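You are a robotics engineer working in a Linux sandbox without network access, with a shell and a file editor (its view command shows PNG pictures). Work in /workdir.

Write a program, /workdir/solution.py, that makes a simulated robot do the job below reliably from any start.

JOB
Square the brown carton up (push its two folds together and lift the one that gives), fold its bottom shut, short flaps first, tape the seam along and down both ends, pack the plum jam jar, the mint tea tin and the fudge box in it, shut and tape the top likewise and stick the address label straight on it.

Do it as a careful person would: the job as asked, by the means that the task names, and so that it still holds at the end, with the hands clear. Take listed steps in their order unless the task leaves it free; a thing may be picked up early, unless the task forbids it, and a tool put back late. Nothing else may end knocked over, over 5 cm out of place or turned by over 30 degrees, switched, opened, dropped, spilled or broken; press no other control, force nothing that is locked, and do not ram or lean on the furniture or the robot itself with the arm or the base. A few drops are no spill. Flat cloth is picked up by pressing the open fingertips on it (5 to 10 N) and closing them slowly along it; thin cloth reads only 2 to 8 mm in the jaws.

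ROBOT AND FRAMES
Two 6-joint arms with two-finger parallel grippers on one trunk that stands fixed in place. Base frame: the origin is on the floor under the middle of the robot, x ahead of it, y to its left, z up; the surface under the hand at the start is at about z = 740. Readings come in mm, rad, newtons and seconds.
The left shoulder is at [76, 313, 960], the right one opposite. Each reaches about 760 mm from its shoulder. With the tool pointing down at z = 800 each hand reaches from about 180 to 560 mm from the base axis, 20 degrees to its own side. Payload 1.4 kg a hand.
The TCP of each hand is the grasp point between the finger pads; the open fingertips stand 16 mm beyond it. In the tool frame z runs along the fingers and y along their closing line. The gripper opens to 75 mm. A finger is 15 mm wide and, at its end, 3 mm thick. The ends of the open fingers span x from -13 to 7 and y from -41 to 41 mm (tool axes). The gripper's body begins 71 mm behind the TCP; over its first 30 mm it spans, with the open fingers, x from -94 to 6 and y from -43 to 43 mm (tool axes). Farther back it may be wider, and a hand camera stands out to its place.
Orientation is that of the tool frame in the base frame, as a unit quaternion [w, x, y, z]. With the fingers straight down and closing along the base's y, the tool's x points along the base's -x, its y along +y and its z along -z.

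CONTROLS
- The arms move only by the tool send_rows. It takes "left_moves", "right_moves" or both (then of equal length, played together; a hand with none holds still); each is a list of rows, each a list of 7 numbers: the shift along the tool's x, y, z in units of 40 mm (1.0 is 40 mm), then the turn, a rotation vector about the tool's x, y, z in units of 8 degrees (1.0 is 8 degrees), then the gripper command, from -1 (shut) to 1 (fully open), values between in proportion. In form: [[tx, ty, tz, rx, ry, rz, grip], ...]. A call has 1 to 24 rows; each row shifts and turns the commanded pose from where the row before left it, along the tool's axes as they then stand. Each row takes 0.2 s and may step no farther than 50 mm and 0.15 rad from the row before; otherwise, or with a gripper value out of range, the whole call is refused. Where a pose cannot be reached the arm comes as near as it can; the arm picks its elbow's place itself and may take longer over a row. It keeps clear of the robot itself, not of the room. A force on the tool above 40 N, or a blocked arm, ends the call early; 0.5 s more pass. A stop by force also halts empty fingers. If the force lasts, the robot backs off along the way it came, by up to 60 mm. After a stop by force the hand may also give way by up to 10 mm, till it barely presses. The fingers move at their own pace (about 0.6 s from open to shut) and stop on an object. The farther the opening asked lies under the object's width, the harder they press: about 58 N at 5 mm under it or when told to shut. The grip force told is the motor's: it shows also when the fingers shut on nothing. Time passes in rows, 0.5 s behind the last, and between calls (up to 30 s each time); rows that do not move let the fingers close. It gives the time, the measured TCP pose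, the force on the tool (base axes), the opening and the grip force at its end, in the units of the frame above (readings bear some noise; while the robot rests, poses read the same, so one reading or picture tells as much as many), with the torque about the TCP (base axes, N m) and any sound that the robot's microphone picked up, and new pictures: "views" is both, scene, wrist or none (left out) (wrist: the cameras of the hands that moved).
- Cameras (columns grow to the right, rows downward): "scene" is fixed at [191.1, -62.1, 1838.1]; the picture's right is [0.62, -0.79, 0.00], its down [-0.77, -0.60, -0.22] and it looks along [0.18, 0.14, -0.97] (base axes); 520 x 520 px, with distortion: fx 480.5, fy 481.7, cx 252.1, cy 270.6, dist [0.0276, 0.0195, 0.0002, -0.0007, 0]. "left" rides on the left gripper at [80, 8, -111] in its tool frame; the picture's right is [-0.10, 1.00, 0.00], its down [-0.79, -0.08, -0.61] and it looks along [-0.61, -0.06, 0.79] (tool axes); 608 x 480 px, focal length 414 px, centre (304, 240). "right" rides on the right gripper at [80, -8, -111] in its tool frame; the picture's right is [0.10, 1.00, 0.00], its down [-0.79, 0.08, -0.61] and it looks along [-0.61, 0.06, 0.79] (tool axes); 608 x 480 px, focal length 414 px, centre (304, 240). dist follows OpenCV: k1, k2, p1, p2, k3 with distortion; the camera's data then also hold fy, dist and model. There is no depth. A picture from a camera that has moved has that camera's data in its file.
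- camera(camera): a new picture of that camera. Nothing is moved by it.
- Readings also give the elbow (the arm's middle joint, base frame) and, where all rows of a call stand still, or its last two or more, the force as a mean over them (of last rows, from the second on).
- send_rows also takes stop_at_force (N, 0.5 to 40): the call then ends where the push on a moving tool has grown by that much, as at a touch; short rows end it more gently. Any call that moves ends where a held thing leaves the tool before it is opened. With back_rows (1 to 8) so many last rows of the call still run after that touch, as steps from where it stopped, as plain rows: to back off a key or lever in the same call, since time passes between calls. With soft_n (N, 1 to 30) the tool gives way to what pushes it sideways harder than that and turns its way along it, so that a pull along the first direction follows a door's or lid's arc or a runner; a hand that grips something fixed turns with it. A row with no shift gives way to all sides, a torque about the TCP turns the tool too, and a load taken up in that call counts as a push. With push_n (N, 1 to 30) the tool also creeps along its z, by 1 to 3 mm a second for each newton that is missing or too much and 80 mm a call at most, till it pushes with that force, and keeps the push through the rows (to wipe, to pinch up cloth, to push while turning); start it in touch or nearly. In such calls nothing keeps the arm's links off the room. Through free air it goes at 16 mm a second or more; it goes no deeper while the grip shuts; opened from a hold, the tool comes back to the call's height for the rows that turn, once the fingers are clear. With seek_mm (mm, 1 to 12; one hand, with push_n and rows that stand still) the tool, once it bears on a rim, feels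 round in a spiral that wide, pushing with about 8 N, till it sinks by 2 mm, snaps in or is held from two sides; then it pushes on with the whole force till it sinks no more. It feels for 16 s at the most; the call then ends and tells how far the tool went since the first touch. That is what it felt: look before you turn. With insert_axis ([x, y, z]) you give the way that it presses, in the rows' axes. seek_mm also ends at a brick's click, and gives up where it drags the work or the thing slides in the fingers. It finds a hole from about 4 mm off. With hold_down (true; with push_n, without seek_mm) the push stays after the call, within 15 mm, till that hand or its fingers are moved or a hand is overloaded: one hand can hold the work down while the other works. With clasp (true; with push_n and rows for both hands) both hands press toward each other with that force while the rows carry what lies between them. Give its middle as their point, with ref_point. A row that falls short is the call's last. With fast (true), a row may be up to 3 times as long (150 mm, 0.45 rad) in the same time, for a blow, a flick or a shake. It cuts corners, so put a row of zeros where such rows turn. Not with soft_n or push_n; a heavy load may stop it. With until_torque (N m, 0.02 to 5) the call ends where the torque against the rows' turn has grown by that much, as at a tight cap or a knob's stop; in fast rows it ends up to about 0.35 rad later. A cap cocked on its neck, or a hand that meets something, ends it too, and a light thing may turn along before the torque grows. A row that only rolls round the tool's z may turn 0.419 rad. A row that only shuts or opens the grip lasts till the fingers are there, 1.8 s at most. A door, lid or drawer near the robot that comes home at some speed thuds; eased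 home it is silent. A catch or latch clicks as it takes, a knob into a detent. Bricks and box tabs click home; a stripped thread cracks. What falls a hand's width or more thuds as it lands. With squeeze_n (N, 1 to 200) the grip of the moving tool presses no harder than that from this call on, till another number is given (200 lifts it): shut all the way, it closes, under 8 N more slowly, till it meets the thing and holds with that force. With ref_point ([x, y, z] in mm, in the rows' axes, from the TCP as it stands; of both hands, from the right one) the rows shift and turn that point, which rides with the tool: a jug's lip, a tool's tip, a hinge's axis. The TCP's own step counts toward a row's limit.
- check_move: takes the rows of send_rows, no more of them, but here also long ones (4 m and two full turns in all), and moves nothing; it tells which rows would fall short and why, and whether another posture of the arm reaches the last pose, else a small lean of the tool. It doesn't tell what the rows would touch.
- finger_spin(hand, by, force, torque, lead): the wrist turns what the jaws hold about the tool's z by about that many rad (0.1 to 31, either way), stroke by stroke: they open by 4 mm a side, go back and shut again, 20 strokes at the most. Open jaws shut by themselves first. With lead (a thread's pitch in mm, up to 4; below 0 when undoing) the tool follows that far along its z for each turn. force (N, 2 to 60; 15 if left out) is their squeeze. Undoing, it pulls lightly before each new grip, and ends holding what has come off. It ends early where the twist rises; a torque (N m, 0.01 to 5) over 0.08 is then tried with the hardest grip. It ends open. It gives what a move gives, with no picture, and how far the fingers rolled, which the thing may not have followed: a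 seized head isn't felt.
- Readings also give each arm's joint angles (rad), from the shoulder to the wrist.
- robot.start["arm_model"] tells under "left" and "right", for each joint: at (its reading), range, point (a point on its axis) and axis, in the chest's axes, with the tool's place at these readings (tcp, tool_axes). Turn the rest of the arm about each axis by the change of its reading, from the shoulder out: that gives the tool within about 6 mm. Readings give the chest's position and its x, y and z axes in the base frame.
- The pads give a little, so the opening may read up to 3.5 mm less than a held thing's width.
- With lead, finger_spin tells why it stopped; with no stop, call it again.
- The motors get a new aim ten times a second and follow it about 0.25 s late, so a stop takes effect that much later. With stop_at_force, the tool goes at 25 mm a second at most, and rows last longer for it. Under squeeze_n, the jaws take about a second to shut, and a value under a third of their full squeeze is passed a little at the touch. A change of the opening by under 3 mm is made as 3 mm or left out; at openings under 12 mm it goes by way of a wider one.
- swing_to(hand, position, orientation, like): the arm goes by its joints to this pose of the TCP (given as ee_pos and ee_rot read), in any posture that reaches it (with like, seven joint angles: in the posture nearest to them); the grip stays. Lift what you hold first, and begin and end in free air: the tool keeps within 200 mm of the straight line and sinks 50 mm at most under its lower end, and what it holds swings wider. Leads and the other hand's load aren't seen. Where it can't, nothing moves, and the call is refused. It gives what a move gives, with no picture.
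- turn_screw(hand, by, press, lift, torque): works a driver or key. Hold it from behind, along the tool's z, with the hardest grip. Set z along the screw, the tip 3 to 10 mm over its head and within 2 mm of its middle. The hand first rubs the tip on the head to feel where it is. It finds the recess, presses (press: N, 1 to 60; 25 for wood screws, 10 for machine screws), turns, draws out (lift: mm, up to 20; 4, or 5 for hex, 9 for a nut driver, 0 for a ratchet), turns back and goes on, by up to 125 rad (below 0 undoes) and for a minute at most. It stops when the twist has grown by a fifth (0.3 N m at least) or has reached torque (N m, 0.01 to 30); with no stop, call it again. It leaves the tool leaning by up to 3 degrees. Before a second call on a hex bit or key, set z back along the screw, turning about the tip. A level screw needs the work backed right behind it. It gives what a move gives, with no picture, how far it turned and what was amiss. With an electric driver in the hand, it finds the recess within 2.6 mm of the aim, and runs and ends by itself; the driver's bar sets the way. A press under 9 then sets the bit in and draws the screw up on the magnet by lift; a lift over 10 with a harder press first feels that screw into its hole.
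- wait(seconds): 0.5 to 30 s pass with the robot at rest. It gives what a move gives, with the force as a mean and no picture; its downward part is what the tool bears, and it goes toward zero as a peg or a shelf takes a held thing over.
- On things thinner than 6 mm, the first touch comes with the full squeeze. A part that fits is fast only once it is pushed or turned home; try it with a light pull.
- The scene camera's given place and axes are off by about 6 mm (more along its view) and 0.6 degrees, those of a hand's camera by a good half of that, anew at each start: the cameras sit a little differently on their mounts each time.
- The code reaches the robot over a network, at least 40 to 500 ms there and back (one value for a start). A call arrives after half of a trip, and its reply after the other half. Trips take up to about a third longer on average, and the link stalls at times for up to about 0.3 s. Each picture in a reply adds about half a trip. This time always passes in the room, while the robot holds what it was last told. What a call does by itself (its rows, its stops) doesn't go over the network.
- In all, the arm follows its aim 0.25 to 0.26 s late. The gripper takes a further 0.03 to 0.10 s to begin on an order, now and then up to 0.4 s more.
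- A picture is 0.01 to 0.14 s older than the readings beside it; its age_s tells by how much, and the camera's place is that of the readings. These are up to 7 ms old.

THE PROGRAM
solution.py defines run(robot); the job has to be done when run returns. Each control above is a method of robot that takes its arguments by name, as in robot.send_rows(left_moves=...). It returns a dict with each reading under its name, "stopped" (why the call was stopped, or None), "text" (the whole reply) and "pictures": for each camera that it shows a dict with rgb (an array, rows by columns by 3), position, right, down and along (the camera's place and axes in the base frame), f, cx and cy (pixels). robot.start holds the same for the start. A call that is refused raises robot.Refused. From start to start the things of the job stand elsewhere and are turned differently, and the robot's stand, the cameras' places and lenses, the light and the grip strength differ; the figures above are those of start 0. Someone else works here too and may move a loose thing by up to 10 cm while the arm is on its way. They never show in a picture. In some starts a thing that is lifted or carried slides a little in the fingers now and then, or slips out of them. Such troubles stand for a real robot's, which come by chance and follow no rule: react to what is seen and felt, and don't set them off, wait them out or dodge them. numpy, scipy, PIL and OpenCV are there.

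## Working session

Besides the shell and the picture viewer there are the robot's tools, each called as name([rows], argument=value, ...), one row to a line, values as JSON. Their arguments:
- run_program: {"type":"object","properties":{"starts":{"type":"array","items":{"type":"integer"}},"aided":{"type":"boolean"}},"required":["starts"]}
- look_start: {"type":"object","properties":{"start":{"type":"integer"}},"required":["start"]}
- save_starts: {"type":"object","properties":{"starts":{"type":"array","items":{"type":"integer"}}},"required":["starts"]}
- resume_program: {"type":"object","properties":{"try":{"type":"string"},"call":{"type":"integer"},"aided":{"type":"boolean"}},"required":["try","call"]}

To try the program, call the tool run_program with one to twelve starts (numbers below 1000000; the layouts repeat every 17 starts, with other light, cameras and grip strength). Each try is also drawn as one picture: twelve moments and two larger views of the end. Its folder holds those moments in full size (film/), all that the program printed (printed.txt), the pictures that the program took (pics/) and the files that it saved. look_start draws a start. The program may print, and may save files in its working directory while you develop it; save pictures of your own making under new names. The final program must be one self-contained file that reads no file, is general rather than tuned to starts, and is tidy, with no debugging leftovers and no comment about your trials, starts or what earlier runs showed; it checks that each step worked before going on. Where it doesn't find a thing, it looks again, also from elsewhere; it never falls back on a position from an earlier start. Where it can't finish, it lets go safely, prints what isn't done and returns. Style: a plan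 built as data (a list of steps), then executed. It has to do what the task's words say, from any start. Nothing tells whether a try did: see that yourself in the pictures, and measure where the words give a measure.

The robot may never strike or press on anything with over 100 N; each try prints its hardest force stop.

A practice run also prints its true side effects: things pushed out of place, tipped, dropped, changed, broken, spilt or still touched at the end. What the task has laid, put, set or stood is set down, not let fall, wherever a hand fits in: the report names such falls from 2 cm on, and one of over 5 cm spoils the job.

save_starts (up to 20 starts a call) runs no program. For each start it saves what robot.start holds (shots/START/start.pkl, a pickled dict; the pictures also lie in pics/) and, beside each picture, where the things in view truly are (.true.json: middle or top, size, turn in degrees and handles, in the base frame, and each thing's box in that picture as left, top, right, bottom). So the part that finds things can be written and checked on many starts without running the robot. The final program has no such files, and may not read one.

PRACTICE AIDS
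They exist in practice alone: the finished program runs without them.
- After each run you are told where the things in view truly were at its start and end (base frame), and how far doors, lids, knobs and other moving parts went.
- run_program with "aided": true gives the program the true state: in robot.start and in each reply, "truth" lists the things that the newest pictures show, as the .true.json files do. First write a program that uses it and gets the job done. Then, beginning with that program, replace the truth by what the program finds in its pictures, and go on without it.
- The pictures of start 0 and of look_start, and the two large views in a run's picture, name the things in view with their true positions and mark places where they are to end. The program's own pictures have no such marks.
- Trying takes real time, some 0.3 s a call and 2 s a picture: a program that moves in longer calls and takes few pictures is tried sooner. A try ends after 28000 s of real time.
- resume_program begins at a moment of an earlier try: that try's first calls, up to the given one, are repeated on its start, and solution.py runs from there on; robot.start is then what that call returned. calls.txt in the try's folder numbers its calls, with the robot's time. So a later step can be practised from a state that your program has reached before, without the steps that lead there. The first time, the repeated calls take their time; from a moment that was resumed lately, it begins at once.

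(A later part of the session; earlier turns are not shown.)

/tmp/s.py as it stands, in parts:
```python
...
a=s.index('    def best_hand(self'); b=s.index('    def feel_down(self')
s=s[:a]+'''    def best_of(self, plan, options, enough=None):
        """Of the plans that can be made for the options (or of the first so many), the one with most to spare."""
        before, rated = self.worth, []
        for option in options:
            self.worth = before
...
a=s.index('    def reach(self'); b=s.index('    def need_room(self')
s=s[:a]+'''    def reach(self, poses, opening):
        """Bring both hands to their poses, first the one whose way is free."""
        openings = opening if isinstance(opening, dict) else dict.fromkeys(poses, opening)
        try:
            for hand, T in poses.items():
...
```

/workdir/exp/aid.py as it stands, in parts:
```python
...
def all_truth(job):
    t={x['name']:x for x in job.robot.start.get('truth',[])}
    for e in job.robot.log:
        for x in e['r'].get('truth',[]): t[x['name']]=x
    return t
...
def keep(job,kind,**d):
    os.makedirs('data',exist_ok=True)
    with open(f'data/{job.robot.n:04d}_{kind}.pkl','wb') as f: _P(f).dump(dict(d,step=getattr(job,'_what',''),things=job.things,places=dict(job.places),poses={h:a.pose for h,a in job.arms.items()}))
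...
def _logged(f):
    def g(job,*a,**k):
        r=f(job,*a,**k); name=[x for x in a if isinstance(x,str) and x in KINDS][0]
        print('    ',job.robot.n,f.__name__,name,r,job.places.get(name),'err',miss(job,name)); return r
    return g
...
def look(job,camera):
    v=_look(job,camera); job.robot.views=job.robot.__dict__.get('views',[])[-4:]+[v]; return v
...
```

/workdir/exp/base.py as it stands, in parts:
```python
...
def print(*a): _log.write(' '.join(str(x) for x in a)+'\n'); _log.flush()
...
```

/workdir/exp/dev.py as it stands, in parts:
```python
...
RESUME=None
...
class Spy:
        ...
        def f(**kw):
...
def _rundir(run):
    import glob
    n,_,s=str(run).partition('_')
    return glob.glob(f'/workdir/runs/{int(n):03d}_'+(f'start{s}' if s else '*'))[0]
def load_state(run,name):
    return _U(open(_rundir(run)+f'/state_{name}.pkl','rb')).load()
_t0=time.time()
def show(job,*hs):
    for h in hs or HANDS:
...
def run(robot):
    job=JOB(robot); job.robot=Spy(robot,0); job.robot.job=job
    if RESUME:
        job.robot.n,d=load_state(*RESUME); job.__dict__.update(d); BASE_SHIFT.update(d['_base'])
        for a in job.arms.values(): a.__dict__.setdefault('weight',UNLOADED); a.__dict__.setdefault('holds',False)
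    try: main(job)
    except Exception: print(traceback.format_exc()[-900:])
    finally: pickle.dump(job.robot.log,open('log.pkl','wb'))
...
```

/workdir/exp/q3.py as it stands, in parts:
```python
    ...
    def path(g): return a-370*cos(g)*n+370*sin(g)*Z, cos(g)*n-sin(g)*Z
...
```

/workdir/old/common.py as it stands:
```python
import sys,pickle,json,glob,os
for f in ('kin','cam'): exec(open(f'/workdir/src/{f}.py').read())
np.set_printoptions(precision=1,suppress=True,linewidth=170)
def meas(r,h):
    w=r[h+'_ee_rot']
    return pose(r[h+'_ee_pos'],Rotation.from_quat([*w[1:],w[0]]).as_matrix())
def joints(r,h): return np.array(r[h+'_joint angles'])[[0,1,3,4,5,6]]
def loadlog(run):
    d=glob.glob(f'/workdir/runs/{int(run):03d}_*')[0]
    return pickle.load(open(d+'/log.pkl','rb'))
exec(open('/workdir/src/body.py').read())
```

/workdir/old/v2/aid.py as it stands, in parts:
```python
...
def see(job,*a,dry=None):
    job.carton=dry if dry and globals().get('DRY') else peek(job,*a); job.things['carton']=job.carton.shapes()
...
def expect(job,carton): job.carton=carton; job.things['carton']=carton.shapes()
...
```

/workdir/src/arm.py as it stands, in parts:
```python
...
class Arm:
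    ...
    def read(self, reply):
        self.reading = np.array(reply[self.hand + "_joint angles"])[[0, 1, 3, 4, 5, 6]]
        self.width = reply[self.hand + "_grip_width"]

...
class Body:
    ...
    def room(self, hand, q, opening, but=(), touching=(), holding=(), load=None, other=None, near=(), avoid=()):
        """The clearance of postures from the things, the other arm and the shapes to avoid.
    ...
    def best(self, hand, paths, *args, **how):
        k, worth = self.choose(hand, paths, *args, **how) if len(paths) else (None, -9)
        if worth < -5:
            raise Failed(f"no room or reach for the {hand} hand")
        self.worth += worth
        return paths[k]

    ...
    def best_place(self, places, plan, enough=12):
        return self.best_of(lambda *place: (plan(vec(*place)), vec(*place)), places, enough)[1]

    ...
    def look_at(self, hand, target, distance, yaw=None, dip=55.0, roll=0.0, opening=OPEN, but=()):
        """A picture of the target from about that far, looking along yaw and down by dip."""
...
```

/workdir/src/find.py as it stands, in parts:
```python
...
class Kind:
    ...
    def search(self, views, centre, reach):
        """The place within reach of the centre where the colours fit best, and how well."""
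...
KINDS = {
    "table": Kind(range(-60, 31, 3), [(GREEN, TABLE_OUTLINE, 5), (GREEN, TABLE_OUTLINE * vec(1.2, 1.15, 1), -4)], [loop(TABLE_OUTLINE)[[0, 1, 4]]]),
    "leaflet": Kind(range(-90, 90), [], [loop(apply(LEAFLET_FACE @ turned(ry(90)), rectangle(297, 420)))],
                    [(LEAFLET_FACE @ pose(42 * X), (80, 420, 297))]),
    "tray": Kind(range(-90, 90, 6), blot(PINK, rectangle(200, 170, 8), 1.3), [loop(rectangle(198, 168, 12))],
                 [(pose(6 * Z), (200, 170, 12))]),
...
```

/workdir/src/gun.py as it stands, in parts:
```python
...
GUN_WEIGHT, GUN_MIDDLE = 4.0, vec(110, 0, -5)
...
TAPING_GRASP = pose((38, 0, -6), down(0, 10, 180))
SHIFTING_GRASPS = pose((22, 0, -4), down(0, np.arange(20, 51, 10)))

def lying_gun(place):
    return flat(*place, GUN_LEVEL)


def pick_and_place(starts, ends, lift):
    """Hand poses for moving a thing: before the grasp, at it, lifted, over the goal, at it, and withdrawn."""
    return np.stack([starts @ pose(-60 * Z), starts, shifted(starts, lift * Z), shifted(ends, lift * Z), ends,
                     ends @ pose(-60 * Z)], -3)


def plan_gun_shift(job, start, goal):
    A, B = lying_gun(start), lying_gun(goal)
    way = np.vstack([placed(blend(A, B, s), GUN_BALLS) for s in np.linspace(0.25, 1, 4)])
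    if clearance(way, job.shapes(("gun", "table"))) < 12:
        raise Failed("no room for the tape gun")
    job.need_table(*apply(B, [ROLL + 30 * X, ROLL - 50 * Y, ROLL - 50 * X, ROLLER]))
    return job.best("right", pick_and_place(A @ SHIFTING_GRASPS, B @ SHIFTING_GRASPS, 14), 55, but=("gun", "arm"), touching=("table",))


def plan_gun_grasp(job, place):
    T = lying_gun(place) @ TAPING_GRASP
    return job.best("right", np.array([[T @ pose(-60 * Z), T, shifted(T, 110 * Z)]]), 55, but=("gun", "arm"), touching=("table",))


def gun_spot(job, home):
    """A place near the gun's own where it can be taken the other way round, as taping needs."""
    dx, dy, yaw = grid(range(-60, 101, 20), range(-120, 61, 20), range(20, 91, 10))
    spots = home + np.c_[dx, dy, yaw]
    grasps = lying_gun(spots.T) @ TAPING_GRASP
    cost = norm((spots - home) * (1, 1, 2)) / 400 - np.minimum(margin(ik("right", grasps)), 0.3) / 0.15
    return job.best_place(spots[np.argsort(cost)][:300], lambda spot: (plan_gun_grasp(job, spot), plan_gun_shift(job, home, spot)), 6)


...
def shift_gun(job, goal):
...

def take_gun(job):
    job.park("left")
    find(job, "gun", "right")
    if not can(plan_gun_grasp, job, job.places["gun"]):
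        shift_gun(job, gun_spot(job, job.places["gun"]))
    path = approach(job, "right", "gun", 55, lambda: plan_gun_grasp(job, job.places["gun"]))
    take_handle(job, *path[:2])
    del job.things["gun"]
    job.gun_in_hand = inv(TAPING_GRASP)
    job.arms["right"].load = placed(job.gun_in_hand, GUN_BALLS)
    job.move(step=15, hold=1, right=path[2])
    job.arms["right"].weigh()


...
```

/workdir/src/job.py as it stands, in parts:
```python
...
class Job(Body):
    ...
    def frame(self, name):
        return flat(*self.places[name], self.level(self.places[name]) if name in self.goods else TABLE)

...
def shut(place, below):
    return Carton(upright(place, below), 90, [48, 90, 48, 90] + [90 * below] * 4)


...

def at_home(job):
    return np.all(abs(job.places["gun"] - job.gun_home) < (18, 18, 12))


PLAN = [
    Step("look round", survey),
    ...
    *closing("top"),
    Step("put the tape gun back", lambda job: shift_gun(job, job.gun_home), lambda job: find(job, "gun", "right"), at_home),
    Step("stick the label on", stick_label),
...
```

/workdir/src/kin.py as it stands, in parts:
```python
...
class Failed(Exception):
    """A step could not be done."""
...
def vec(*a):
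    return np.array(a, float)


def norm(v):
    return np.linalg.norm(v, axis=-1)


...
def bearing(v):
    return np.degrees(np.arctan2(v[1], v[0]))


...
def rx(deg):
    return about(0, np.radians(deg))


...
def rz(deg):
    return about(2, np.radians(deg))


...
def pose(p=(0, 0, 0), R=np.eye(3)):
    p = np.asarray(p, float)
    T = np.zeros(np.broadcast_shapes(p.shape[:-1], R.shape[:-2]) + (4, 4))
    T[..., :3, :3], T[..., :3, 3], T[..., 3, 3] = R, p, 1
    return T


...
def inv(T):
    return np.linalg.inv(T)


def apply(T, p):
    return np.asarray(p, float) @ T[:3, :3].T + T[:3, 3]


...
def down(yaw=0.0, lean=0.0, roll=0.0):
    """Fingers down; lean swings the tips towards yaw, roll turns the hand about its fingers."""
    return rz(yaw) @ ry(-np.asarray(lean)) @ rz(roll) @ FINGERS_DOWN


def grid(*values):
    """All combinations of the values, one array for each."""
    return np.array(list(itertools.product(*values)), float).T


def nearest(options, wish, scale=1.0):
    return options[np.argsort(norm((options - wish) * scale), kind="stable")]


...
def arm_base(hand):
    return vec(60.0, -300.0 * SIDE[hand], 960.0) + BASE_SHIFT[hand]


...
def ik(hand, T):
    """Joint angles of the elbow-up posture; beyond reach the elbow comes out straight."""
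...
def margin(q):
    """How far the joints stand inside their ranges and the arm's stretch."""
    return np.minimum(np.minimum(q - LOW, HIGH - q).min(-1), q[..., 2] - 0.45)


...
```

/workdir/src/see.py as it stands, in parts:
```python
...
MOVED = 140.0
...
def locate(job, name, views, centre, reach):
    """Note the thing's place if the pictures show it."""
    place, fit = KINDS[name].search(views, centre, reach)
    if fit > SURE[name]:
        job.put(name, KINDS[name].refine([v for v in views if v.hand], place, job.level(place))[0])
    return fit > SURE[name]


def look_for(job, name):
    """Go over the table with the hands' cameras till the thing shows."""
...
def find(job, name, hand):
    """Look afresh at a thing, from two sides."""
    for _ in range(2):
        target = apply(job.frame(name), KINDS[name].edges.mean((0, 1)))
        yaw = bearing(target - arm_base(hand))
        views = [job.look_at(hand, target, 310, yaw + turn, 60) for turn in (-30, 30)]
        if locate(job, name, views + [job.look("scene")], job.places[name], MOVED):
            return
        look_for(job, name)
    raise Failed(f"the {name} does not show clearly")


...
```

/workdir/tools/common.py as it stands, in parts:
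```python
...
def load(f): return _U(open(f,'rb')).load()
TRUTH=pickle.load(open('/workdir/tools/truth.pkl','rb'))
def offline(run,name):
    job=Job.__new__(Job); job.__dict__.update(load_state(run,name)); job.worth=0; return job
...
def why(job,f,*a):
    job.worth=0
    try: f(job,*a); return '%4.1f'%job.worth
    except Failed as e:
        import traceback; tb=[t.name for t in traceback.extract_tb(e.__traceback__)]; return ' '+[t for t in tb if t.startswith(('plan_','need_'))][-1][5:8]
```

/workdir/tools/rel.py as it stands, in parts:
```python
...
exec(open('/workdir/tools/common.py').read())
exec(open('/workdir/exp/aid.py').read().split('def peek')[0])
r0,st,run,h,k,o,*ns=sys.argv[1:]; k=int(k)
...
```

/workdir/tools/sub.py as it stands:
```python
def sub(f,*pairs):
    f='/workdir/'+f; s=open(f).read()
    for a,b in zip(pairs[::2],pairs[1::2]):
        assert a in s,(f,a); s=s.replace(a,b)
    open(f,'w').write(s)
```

```bash
cd /workdir && python3 - <<'E'
import sys,re; sys.path.insert(0,'/workdir/tools')
from sub import sub
sub('src/gun.py','SHIFTING_GRASPS = pose((22, 0, -4), down(0, np.arange(20, 51, 10)))','''SHIFTING_LEANS = np.arange(-20, 51, 10)  # the more upright the fingers, the farther they must keep from the roll
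SHIFTING_GRASPS = pose(np.outer(np.minimum(1.2 * SHIFTING_LEANS - 2, 22), X) - 4 * Z, down(0, SHIFTING_LEANS))''',
'''SHIFTING_GRASPS, 14), 55, but=("gun", "arm"), touching=("table",))''','''SHIFTING_GRASPS, 14), 55, np.maximum(20 - SHIFTING_LEANS, 0) / 30,
                    but=("gun", "arm"), touching=("table",))''','dx, dy, yaw = grid(range(-60, 101, 20), range(-120, 61, 20), range(20, 91, 10))','dx, dy, yaw = grid(range(-60, 141, 20), range(-120, 61, 20), range(20, 91, 10))')
sub('src/see.py','''    for _ in range(2):
        target = apply(job.frame(name), KINDS[name].edges.mean((0, 1)))
        yaw = bearing(target - arm_base(hand))
        views = [job.look_at(hand, target, 310, yaw + turn, 60) for turn in (-30, 30)]
        if locate(job, name, views + [job.look("scene")], job.places[name], MOVED):
            return
        look_for(job, name)
    raise Failed(f"the {name} does not show clearly")''','''    low, high = KINDS[name].edges.min((0, 1)), KINDS[name].edges.max((0, 1))
    target = apply(job.frame(name), (low + high) / 2)
    yaw, size = bearing(target - arm_base(hand)), norm(high - low)
    views = [job.look_at(hand, target + size / 5 * rz(yaw + turn) @ X, 270 + size / 3, yaw + turn, 62) for turn in (-30, 30)]
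    if not locate(job, name, views + [job.look("scene")], job.places[name], MOVED):
        look_for(job, name)''')
sub('exp/aid.py','''        print('    ',job.robot.n,f.__name__''','''        if f.__name__=='locate' and len(a[1])<5: keep(job,'locate',views=a[1],name=name,truth=all_truth(job),ok=r,centre=a[2])
        print('    ',job.robot.n,f.__name__''')
E
cat > /tmp/d.py <<'E'
exec(open('/workdir/tools/common.py').read())
job=offline('86_15','13'); job.expect(shut((410,30,-14),0)); p=job.places['gun']
s=gun_spot(job,p); print(p,s,job.worth,why(job,plan_gun_grasp,s),why(job,plan_gun_shift,p,s),why(job,plan_gun_shift,s,p))
E
python3 /tmp/d.py; echo "RESUME=('86_6','13')" > exp/r.py; tools/b exp/r.py
```

```text
resume 086_start6 call 236Traceback (most recent call last):
  File "/tmp/d.py", line 3, in <module>
    s=gun_spot(job,p); print(p,s,job.worth,why(job,plan_gun_grasp,s),why(job,plan_gun_shift,p,s),why(job,plan_gun_shift,s,p))
  File "<string>", line 1278, in gun_spot
  File "<string>", line 733, in best_place
  File "<string>", line 728, in best_of
Failed: no room or reach for the hands
```

```bash
cd /workdir && cat > /tmp/d.py <<'E'
exec(open('/workdir/tools/common.py').read())
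job=offline('86_15','13'); job.expect(shut((410,30,-14),0)); p=job.places['gun']; print(job.table.round().tolist())
P=lying_gun(p)@SHIFTING_GRASPS; P=np.stack([P@pose(-60*Z),P],1); q=ik('right',P)
print(margin(q).round(2).tolist()); print(job.room('right',q,55,but=('gun','arm'),touching=('table',)).round().tolist())
for yaw in (20,40,60):
    print(yaw,' | '.join(''.join(why(job,plan_gun_grasp,vec(x,y,yaw))+why(job,plan_gun_shift,p,vec(x,y,yaw)) for y in (-450,-510,-560)) for x in (220,260,300,340)))
E
python3 /tmp/d.py
```

```text
[[123.0, 180.0], [357.0, 577.0], [952.0, 571.0], [939.0, -649.0], [114.0, -640.0]]
[[0.63, 0.82], [0.76, 0.71], [0.68, 0.61], [0.55, 0.5], [0.42, 0.39], [0.26, 0.25], [0.12, 0.12], [0.01, 0.02]]
[[31.0, -8.0], [34.0, -13.0], [27.0, -14.0], [10.0, -15.0], [-13.0, -16.0], [-21.0, -17.0], [-25.0, -16.0], [-40.0, -23.0]]
20  gun gun 0.0 gun 0.0 gun |  gun gun-0.4 gun-0.1 gun |  gun gun gun gun-0.4 gun |  gun gun gun gun-0.7 gun
40  gun gun 0.0 gun 0.0 gun |  0.0 gun 0.0 gun 0.0 gun | -0.0 gun 0.0 gun 0.0 gun | -0.3 gun 0.0 gun 0.0 gun
60 -1.9 gun 0.0 gun 0.0 gun |  0.0 gun 0.0 gun 0.0 gun |  0.0 gun 0.0 gun 0.0 gun |  0.0 gun 0.0 gun 0.0 gun
```

```bash
cd /workdir && python3 - <<'E'
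import sys,re; sys.path.insert(0,'/workdir/tools')
from sub import sub
s=open('src/gun.py').read()
s=re.sub(r'SHIFTING_LEANS = .*\nSHIFTING_GRASPS = .*\n','',s)
a=s.index('    return job.best("right", pick_and_place('); b=s.index('def plan_gun_grasp')
s=s[:a]+'''    lean, first, last = grid(range(-20, 51, 10), (0, 7, 14), (0, 7, 14))
    spots = np.outer(np.minimum(1.2 * lean - 2, 22), X) - 4 * Z  # upright fingers have to keep farther from the roll
    paths = pick_and_place(A @ pose(spots, rx(first) @ down(0, lean)), B @ pose(spots, rx(last) @ down(0, lean)), 14)
    return job.best("right", paths, 55, np.maximum(20 - lean, 0) / 40 + (first + last) / 14, but=("gun", "arm"), touching=("table",))


'''+s[b:]
s=s.replace('''def take_gun(job):''','''def put_gun_back(job):
    places = nearest(job.gun_home + grid((0, 12, 22), (0, -12, -22), (0,)).T, job.gun_home)
    if not gun_is_home(job):
        shift_gun(job, job.best_place(places, lambda place: plan_gun_shift(job, job.places["gun"], place), 3))


def gun_is_home(job):
    off = inv(lying_gun(job.gun_home)) @ lying_gun(job.places["gun"])
    return abs(bearing(off[:, 0])) < 15 and max(norm(apply(off, p) - p) for p in (0 * X, GUN_MIDDLE)) < 38


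def take_gun(job):''')
open('src/gun.py','w').write(s)
sub('src/job.py','''def at_home(job):
    return np.all(abs(job.places["gun"] - job.gun_home) < (18, 18, 12))


''','','lambda job: shift_gun(job, job.gun_home), lambda job: find(job, "gun", "right"), at_home','put_gun_back, lambda job: find(job, "gun", "right"), gun_is_home')
E
cat > /tmp/d.py <<'E'
exec(open('/workdir/tools/common.py').read())
job=offline('86_15','13'); job.expect(shut((410,30,-14),0)); p=job.places['gun']
s=gun_spot(job,p); print(p,s,job.worth,why(job,plan_gun_grasp,s),why(job,plan_gun_shift,p,s),why(job,plan_gun_shift,s,p))
E
python3 /tmp/d.py; tools/b exp/r.py
```

```text
[ 219.  -435.5   -7.8] [ 219.  -495.5   22.2] -1.7032581983135666  0.0 -1.7 -1.7
resume 086_start6 call 236
```

```bash
cd /workdir && python3 - <<'E'
import sys,re; sys.path.insert(0,'/workdir/tools')
from sub import sub
sub('exp/dev.py','''        job.robot.n,d=load_state(*RESUME); job''','''        job.robot.n,d=load_state(*min(RESUME,key=lambda r:abs(call_time(*r)-robot.start['time_s']))); job''','''_t0=time.time()
''','''def call_time(run,name):
    return float(re.search(r'== mark %s call \\d+ t (\\S+)'%name,open(_rundir(run)+'/out.txt').read())[1])
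_t0=time.time()
''')
sub('tools/b','''if g['RESUME']: print('resume',os.path.basename(g['_rundir'](g['RESUME'][0])),'call',g['load_state'](*g['RESUME'])[0])''','''for r in g['RESUME'] or (): print('resume',os.path.basename(g['_rundir'](r[0])),'call',g['load_state'](*r)[0],g['call_time'](*r))''')
E
echo "RESUME=[('86_6','13'),('86_15','13')]" > exp/r.py; tools/b exp/r.py
```

```text
resume 086_start6 call 236 560.5
resume 086_start15 call 219 510.2
```

```bash
cd /workdir && cat exp/r.py && wc -l src/*.py solution.py && ls runs | tail -5
```

```text
RESUME=[('86_6','13'),('86_15','13')]
   321 src/arm.py
   178 src/body.py
   119 src/calib.py
    58 src/cam.py
    47 src/carton.py
   127 src/find.py
    82 src/fit.py
   174 src/flaps.py
   106 src/gun.py
   193 src/job.py
   224 src/kin.py
    70 src/label.py
   145 src/pack.py
    71 src/see.py
   159 src/square.py
    43 src/survey.py
   102 src/tape.py
   130 src/turn.py
     4 src/watch.py
  2520 solution.py
  4873 total
085_start3
085_start6
085_start9
086_start15
086_start6
```

resume_program(try="086_start6", call=236, aided=true)

```text
start 6: the program ran to its end; ended at 900 s after 163 calls; force stops 0; side effects: none; picture: runs/087_start6/film.png
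truly, at the start (base frame, mm): brown carton middle [437.0, 173.0, 742.0], turned -96.0 degrees; plum jam jar middle [514.0, 402.0, 778.0], turned 101.0 degrees; brown carton inside top [393.0, 178.0, 818.0], turned -96.0 degrees; mint tea tin middle [494.0, 505.0, 779.0], turned 101.0 degrees; fudge box middle [587.0, 472.0, 764.0], turned 103.0 degrees; address label middle [535.0, -198.0, 815.0], turned -97.0 degrees; brown carton back bottom flap middle [332.0, 34.0, 751.0], turned to 0.0 degrees (shut 90.0, open 0.0); brown carton back wall middle [421.0, 24.0, 751.0], turned to 178.0 degrees (shut 90.0, open 0.0); brown carton front bottom flap middle [349.0, 183.0, 742.0], turned to 0.0 degrees (shut 90.0, open 0.0); brown carton left bottom flap middle [357.0, 217.0, 748.0], turned to 0.0 degrees (shut 90.0, open 0.0); brown carton back top flap middle [509.0, 14.0, 751.0], turned to 0.0 degrees (shut 90.0, open 0.0); brown carton left wall middle [441.0, 208.0, 748.0], turned to 2.0 degrees (shut 90.0, open 0.0); brown carton front top flap middle [526.0, 163.0, 742.0], turned to 0.0 degrees (shut 90.0, open 0.0); brown carton left top flap middle [525.0, 199.0, 748.0], turned to 0.0 degrees (shut 90.0, open 0.0); label feeder middle [561.0, -201.0, 777.0], turned -97.0 degrees; gift tray middle [543.0, 463.0, 746.0], turned 101.0 degrees
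truly, at the end (base frame, mm): brown carton middle [531.0, 117.0, 792.0], turned -20.0 degrees; plum jam jar middle [514.0, 402.0, 778.0], turned 101.0 degrees; brown carton inside top [505.0, 44.0, 748.0], turned -20.0 degrees; mint tea tin middle [494.0, 505.0, 779.0], turned 101.0 degrees; fudge box middle [587.0, 472.0, 764.0], turned 103.0 degrees; address label middle [535.0, -198.0, 815.0], turned -97.0 degrees; brown carton left top flap middle [401.0, 81.0, 877.0], turned to 1.3 degrees (shut 90.0, open 0.0); blue tape gun middle [396.0, -366.0, 769.0], turned 50.0 degrees; brown carton front top flap middle [531.0, 116.0, 881.0], turned to 0.6 degrees (shut 90.0, open 0.0); brown carton left wall middle [400.0, 82.0, 792.0], turned to 89.8 degrees (shut 90.0, open 0.0); brown carton back top flap middle [480.0, -28.0, 881.0], turned to 0.6 degrees (shut 90.0, open 0.0); label feeder middle [561.0, -201.0, 777.0], turned -97.0 degrees; brown carton left bottom flap middle [436.0, 69.0, 746.0], turned to 89.9 degrees (shut 90.0, open 0.0); gift tray middle [543.0, 463.0, 746.0], turned 101.0 degrees; brown carton back wall middle [480.0, -28.0, 792.0], turned to 90.2 degrees (shut 90.0, open 0.0); brown carton front bottom flap middle [518.0, 81.0, 742.0], turned to 90.3 degrees (shut 90.0, open 0.0)
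truly, parts that move: brown carton back bottom flap turns from 90 (shut) to 0 (open) degrees: 0 at the start, -17.1 to 90.3 on the way, 90.2 at the end; brown carton back wall turns from 90 (shut) to 0 (open) degrees: 178 at the start, 45 to 178 on the way, 90.2 at the end; brown carton front bottom flap turns from 90 (shut) to 0 (open) degrees: 0 at the start, -1 to 90.3 on the way, 90.3 at the end; brown carton left bottom flap turns from 90 (shut) to 0 (open) degrees: 0 at the start, 0 to 105.6 on the way, 89.9 at the end; brown carton back top flap turns from 90 (shut) to 0 (open) degrees: 0 at the start, 0 to 9.2 on the way, 0.6 at the end; brown carton left wall turns from 90 (shut) to 0 (open) degrees: 2 at the start, 2 to 135 on the way, 89.8 at the end; brown carton front top flap turns from 90 (shut) to 0 (open) degrees: 0 at the start, -3.8 to 2.8 on the way, 0.6 at the end; brown carton left top flap turns from 90 (shut) to 0 (open) degrees: 0 at the start, -0.1 to 1.3 on the way, 1.3 at the end
```

```bash
cd /workdir && tools/s 87_6 | tail -60; cat src/job.py
```

```text
## runs/087_start6
-- 13 tape the bottom
     242 locate gun True [ 348.4 -403.4   -0.3] err [  1.4 -21.4  10.7]
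     248 locate gun False [ 348.4 -403.4   -0.3] err [  1.4 -21.4  10.7]
     252 locate gun True [ 344.3 -380.1  -10.2] err [-2.7  1.9  0.8]
     254 see_near gun True [ 344.9 -382.4  -10. ] err [-2.1 -0.4  1. ]
     267 see_near gun True [ 350.6 -447.2   50.4] err [-2.4 -1.2  0.4]
     gun off handle [ 4.8 -2.9  5.4] centre [ 4.9 -2.1  5.5] roller [ 5.1 -1.1  5.7]
  NOTE 294 heard: rip, rip
  NOTE 297 heard: rip, rip
  NOTE 301 heard: rip, rip, rip, rip
  NOTE 302 heard: rip
  NOTE 306 heard: rip
  NOTE 308 heard: rip, rip
  NOTE 309 heard: snap
     316 at [427 -37 866] x[ 95 -32 -0] z[ 0 0 100] sh90 fl[90 90 90 90 2 0 1 0]
-- 14 lay the tape gun down
-- 15 turn the carton on its end
     341 at [482 41 854] x[ 0 0 -100] z[100 0 0] sh90 fl[90 90 90 90 0 1 0 0]
-- 16 turn the carton open end up
     355 at [505 45 792] x[ 94 -33 -0] z[ 0 -1 100] sh90 fl[ 0 0 0 1 90 90 90 89]
-- 17 pack the fudge box
     361 locate fudge box True [588.2 473.6 -77.8] err [ 1.2  1.6 -0.8]
trouble as I pack the fudge box: no room or reach for the hands
     366 at [505 45 792] x[ 94 -33 -0] z[ 0 -1 100] sh90 fl[ 0 0 0 1 90 90 90 89]
     372 locate fudge box True [588.2 474.9 -77.8] err [ 1.2  2.9 -0.8]
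trouble as I pack the fudge box: no room or reach for the hands
     377 at [505 45 792] x[ 94 -33 -0] z[ 0 -1 100] sh90 fl[ 0 0 0 1 90 90 90 89]
     383 locate fudge box True [588.4 473.8 -77.9] err [ 1.4  1.8 -0.9]
trouble as I pack the fudge box: no room or reach for the hands
     388 at [505 45 792] x[ 94 -33 -0] z[ 0 -1 100] sh90 fl[ 0 0 0 1 90 90 90 89]
     394 locate fudge box True [588.5 474.5 -77.8] err [ 1.5  2.5 -0.8]
trouble as I pack the fudge box: no room or reach for the hands
     399 at [505 45 792] x[ 94 -33 -0] z[ 0 -1 100] sh90 fl[ 0 0 0 1 90 90 90 89]
GAVE UP no room or reach for the hands
== mark 17 call 355 t 842.4 real 1185

# ---------------------------------------------------------------- the job

class Job(Body):
    """The robot, and what it has seen of the things and done with them."""

    def __init__(self, robot):
        super().__init__(robot)
        self.places, self.taping_places = {}, {}
        self.goods = {goods.name: goods for goods in goods_to_pack()}
        self.points = self.carton = self.gun_home = self.label = None
        self.gun_in_hand = inv(TAPING_GRASP)

    def level(self, place):
        """The height that a thing stands at: the tray's floor or the table."""
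        inside = "tray" in self.places and np.all(abs(apply(inv(flat(*self.places["tray"])), vec(*place[:2], 0))[:2]) < (95, 80))
        return TABLE + 4 * inside

    def frame(self, name):
        return flat(*self.places[name], self.level(self.places[name]) if name in self.goods else TABLE)

    def put(self, name, place):
        self.places[name] = place
        F = self.frame(name)
        if name == "table":
            self.table = np.float32(apply(F, TABLE_OUTLINE)[:, :2])
        else:
            self.things[name] = [Balls(placed(lying_gun(place), GUN_BALLS))] if name == "gun" else KINDS[name].shapes(F)
        if name == "feeder":
            self.things["label"] = [Box(F @ pose(LABEL_OUTLINE.mean(0)), (*LABEL, 8))]

    def expect(self, carton):
        self.carton, self.things["carton"] = carton, carton.shapes()

    def back_off(self, hand):
        """Withdraw a hand from whatever it has come near to."""
        arm = self.arms[hand]
        if not arm.holds and self.room(hand, arm.q, arm.width) < 15:
            ways = unit(np.array([Z, -arm.pose[:3, 2], Z - arm.pose[:3, 2]]))
            q = ik(hand, shifted(arm.pose, ways[:, None] * vec(15, 30, 45)[:, None]))
            room = self.room(hand, q, arm.width).sum(1) - 999 * (margin(q).min(1) < 0)
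            self.move(step=10, **{hand: shifted(arm.pose, 45 * ways[room.argmax()])})


def places_near(wish, *ranges):
    return nearest(grid(*ranges).T, wish, (1, 1, 2.5))


def plan_squaring(job, place):
    job.need_room(lying(place, 2).shapes(), 10)
    plan_loosening(job, lying(place, 2))
    plan_pushing(job, lying(place, 12))
    plan_setting(job, lying(place, 50))
    plan_standing_up(job, lying(place + (0, 8, -5), 92), (430, 50, -10))


def spare(job, plan, *args):
    """How much reach and room a plan has to spare; 0 is plenty."""
    job.worth = 0
    return job.worth if can(plan, job, *args) else -np.inf


def draw_carton_near(job):
    def plan(place):
        plan_squaring(job, place)
        plan_slide(job, job.carton, place)

    places = places_near((420, 50, -5), range(380, 501, 15), range(-40, 185, 15), range(-28, 21, 8))
    places = [place for place in places if can(job.need_room, lying(place, 2).shapes() + lying(place, FULLY_BENT).shapes(), 10)]
    here = spare(job, plan_squaring, job.carton.base())
    if here < -3:
        place = job.best_place(places, plan, 14)
        if spare(job, plan_squaring, place) > here + 1:
            slide(job, place)


def shut(place, below):
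    return Carton(upright(place, below), 90, [48, 90, 48, 90] + [90 * below] * 4)


def taping_places(job, below):
    """Where the carton is best taped, standing on its open flaps or on its bottom; a good place has good ones round it."""
    if below not in job.taping_places:
        axes = range(395, 546, 15), range(-30, 96, 25), range(-32, 1, 6)
        places = grid(*axes).T
        worths = np.maximum([spare(job, plan_gun_run, shut(place, below)) for place in places], -5)
        around = uniform_filter(worths.reshape([len(axis) for axis in axes]), 3, mode="nearest").ravel() - worths
        hopes = worths + around / 2 - norm((places - (470, 20, -15)) / (400, 150, 25))
        first = np.argsort(-hopes)[:16]
        worths = around[first] / 2 + [spare(job, plan_taping, shut(place, below)) for place in places[first]]
        job.taping_places[below] = places[first[np.argsort(-worths)]][:np.isfinite(worths).sum()]
    return job.taping_places[below]


def stand_carton_up(job):
    places = [*taping_places(job, False)[:6], *places_near((430, 40, -10), range(390, 481, 30), range(10, 101, 30), (-20, 0, 20))]
    stand_up(job, job.best_place(places, lambda place: plan_standing_up(job, job.carton, place), 3))


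def bring_to_gun(job):
    places, here = taping_places(job, job.carton.taped), spare(job, plan_taping, job.carton)
    if here < -2 and len(places) and spare(job, plan_taping, shut(places[0], job.carton.taped)) > here + 1:
        shift_carton(job, places, CARTON_WEIGHT + sum(goods.weight for goods in job.goods.values() if goods.packed))


def packing_places(job):
    def plan(job, place):
        carton = Carton(upright(place, True), 90, [0] * 4 + [90] * 4)
        job.need_room(carton.shapes(), 15)
        for goods in job.goods.values():
            job.best_of(lambda grasp: plan_put_in(job, goods, carton, grasp), zip(goods.grasps), 1)

    places = [*taping_places(job, True)[:6], *places_near((450, 30, -15), range(410, 491, 20), (10, 30, 50), (-20, -10))]
    return list(itertools.islice((place for place in places if can(plan, job, place)), 8))


def fold_second_long_flap(job):
    fold_flap(job, 0 if job.carton.flaps[0] < job.carton.flaps[2] else 2)


def tape(job):
    if not job.arms["right"].holds:
        take_gun(job)
    tape_seam(job)


def stick_label(job):
    if not job.arms["right"].holds:
        peel_label(job)
    lay_label(job)
    press_label(job)


def clear_hands(job):
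    for hand in HANDS:
        job.park(hand)


Step = collections.namedtuple("Step", "what do look done tries", defaults=(None, None, 3))


def closing(end):
    """The steps that shut and tape the end of the carton that is up."""
    return [
        Step(f"fold the {end}'s near short flap", lambda job: fold_flap(job, 3), see_carton, lambda job: job.carton.flaps[3] > 35),
        Step(f"crease the {end}'s near short flap", lambda job: crease_flap(job, 3), see_carton, lambda job: job.carton.flaps[3] > 72),
        Step(f"fold the {end}'s far short flap", lambda job: fold_flap(job, 1), see_carton, lambda job: job.carton.flaps[1] > 35),
        Step(f"fold the {end}'s first long flap", lambda job: fold_first_long_flap(job, 1), see_carton,
             lambda job: job.carton.flaps[[0, 2]].max() > 35 and job.carton.flaps[1] > 72),
        Step(f"fold the {end}'s second long flap", fold_second_long_flap, see_carton, lambda job: job.carton.flaps[[0, 2]].min() > 35),
        Step(f"bring the {end} within the tape gun's reach", bring_to_gun, see_carton, lambda job: can(plan_taping, job, job.carton)),
        Step(f"tape the {end}", tape, see_carton, lambda job: job.carton.flaps[:4].min() > 80),
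        Step("lay the tape gun down", put_gun_down, None, lambda job: not job.arms["right"].holds),
    ]


PLAN = [
    Step("look round", survey),
    Step("find the things", find_things),
    Step("draw the flat carton within reach", draw_carton_near, see_carton, lambda job: can(plan_squaring, job, job.carton.base()), 4),
    Step("lift the fold that gives", loosen, see_carton, lambda job: job.carton.shear > 8, 4),
    Step("push the folds together", push_folds, see_carton, lambda job: job.carton.shear > 35),
    Step("set the carton square", set_square, see_carton, lambda job: job.carton.shear > 76),
    Step("stand the carton bottom up", stand_carton_up, see_carton, lambda job: job.carton.T[2, 2] > 0.9),
    *closing("bottom"),
    Step("turn the carton on its end", lambda job: turn_on_end(job, packing_places(job)), see_carton, lambda job: job.carton.T[2, 2] < 0.5),
    Step("turn the carton open end up", lambda job: turn_open_end_up(job, packing_places(job)), see_carton, lambda job: job.carton.taped),
    *[Step(f"pack the {name}", lambda job, name=name: pack(job, name), see_carton, lambda job, name=name: job.goods[name].packed, 4)
      for name in (FUDGE, JAR, TIN)],
    *closing("top"),
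    Step("put the tape gun back", put_gun_back, lambda job: find(job, "gun", "right"), gun_is_home),
    Step("stick the label on", stick_label),
    Step("take the hands away", clear_hands),
]


def carry_out(job, step):
    """Do a step till it is seen to have worked; one with no check has worked when nothing went wrong in it."""
    for _ in range(step.tries):
        trouble = None
        try:
            step.do(job)
        except (Failed, job.robot.Refused) as error:
            trouble = str(error)
            print(f"trouble as I {step.what}: {trouble}")
            for hand in HANDS:
                with contextlib.suppress(Failed):
                    job.back_off(hand)
        if step.look:
            step.look(job)
        if step.done(job) if step.done else not trouble:
            return
    raise Failed(trouble or "it did not work")
```

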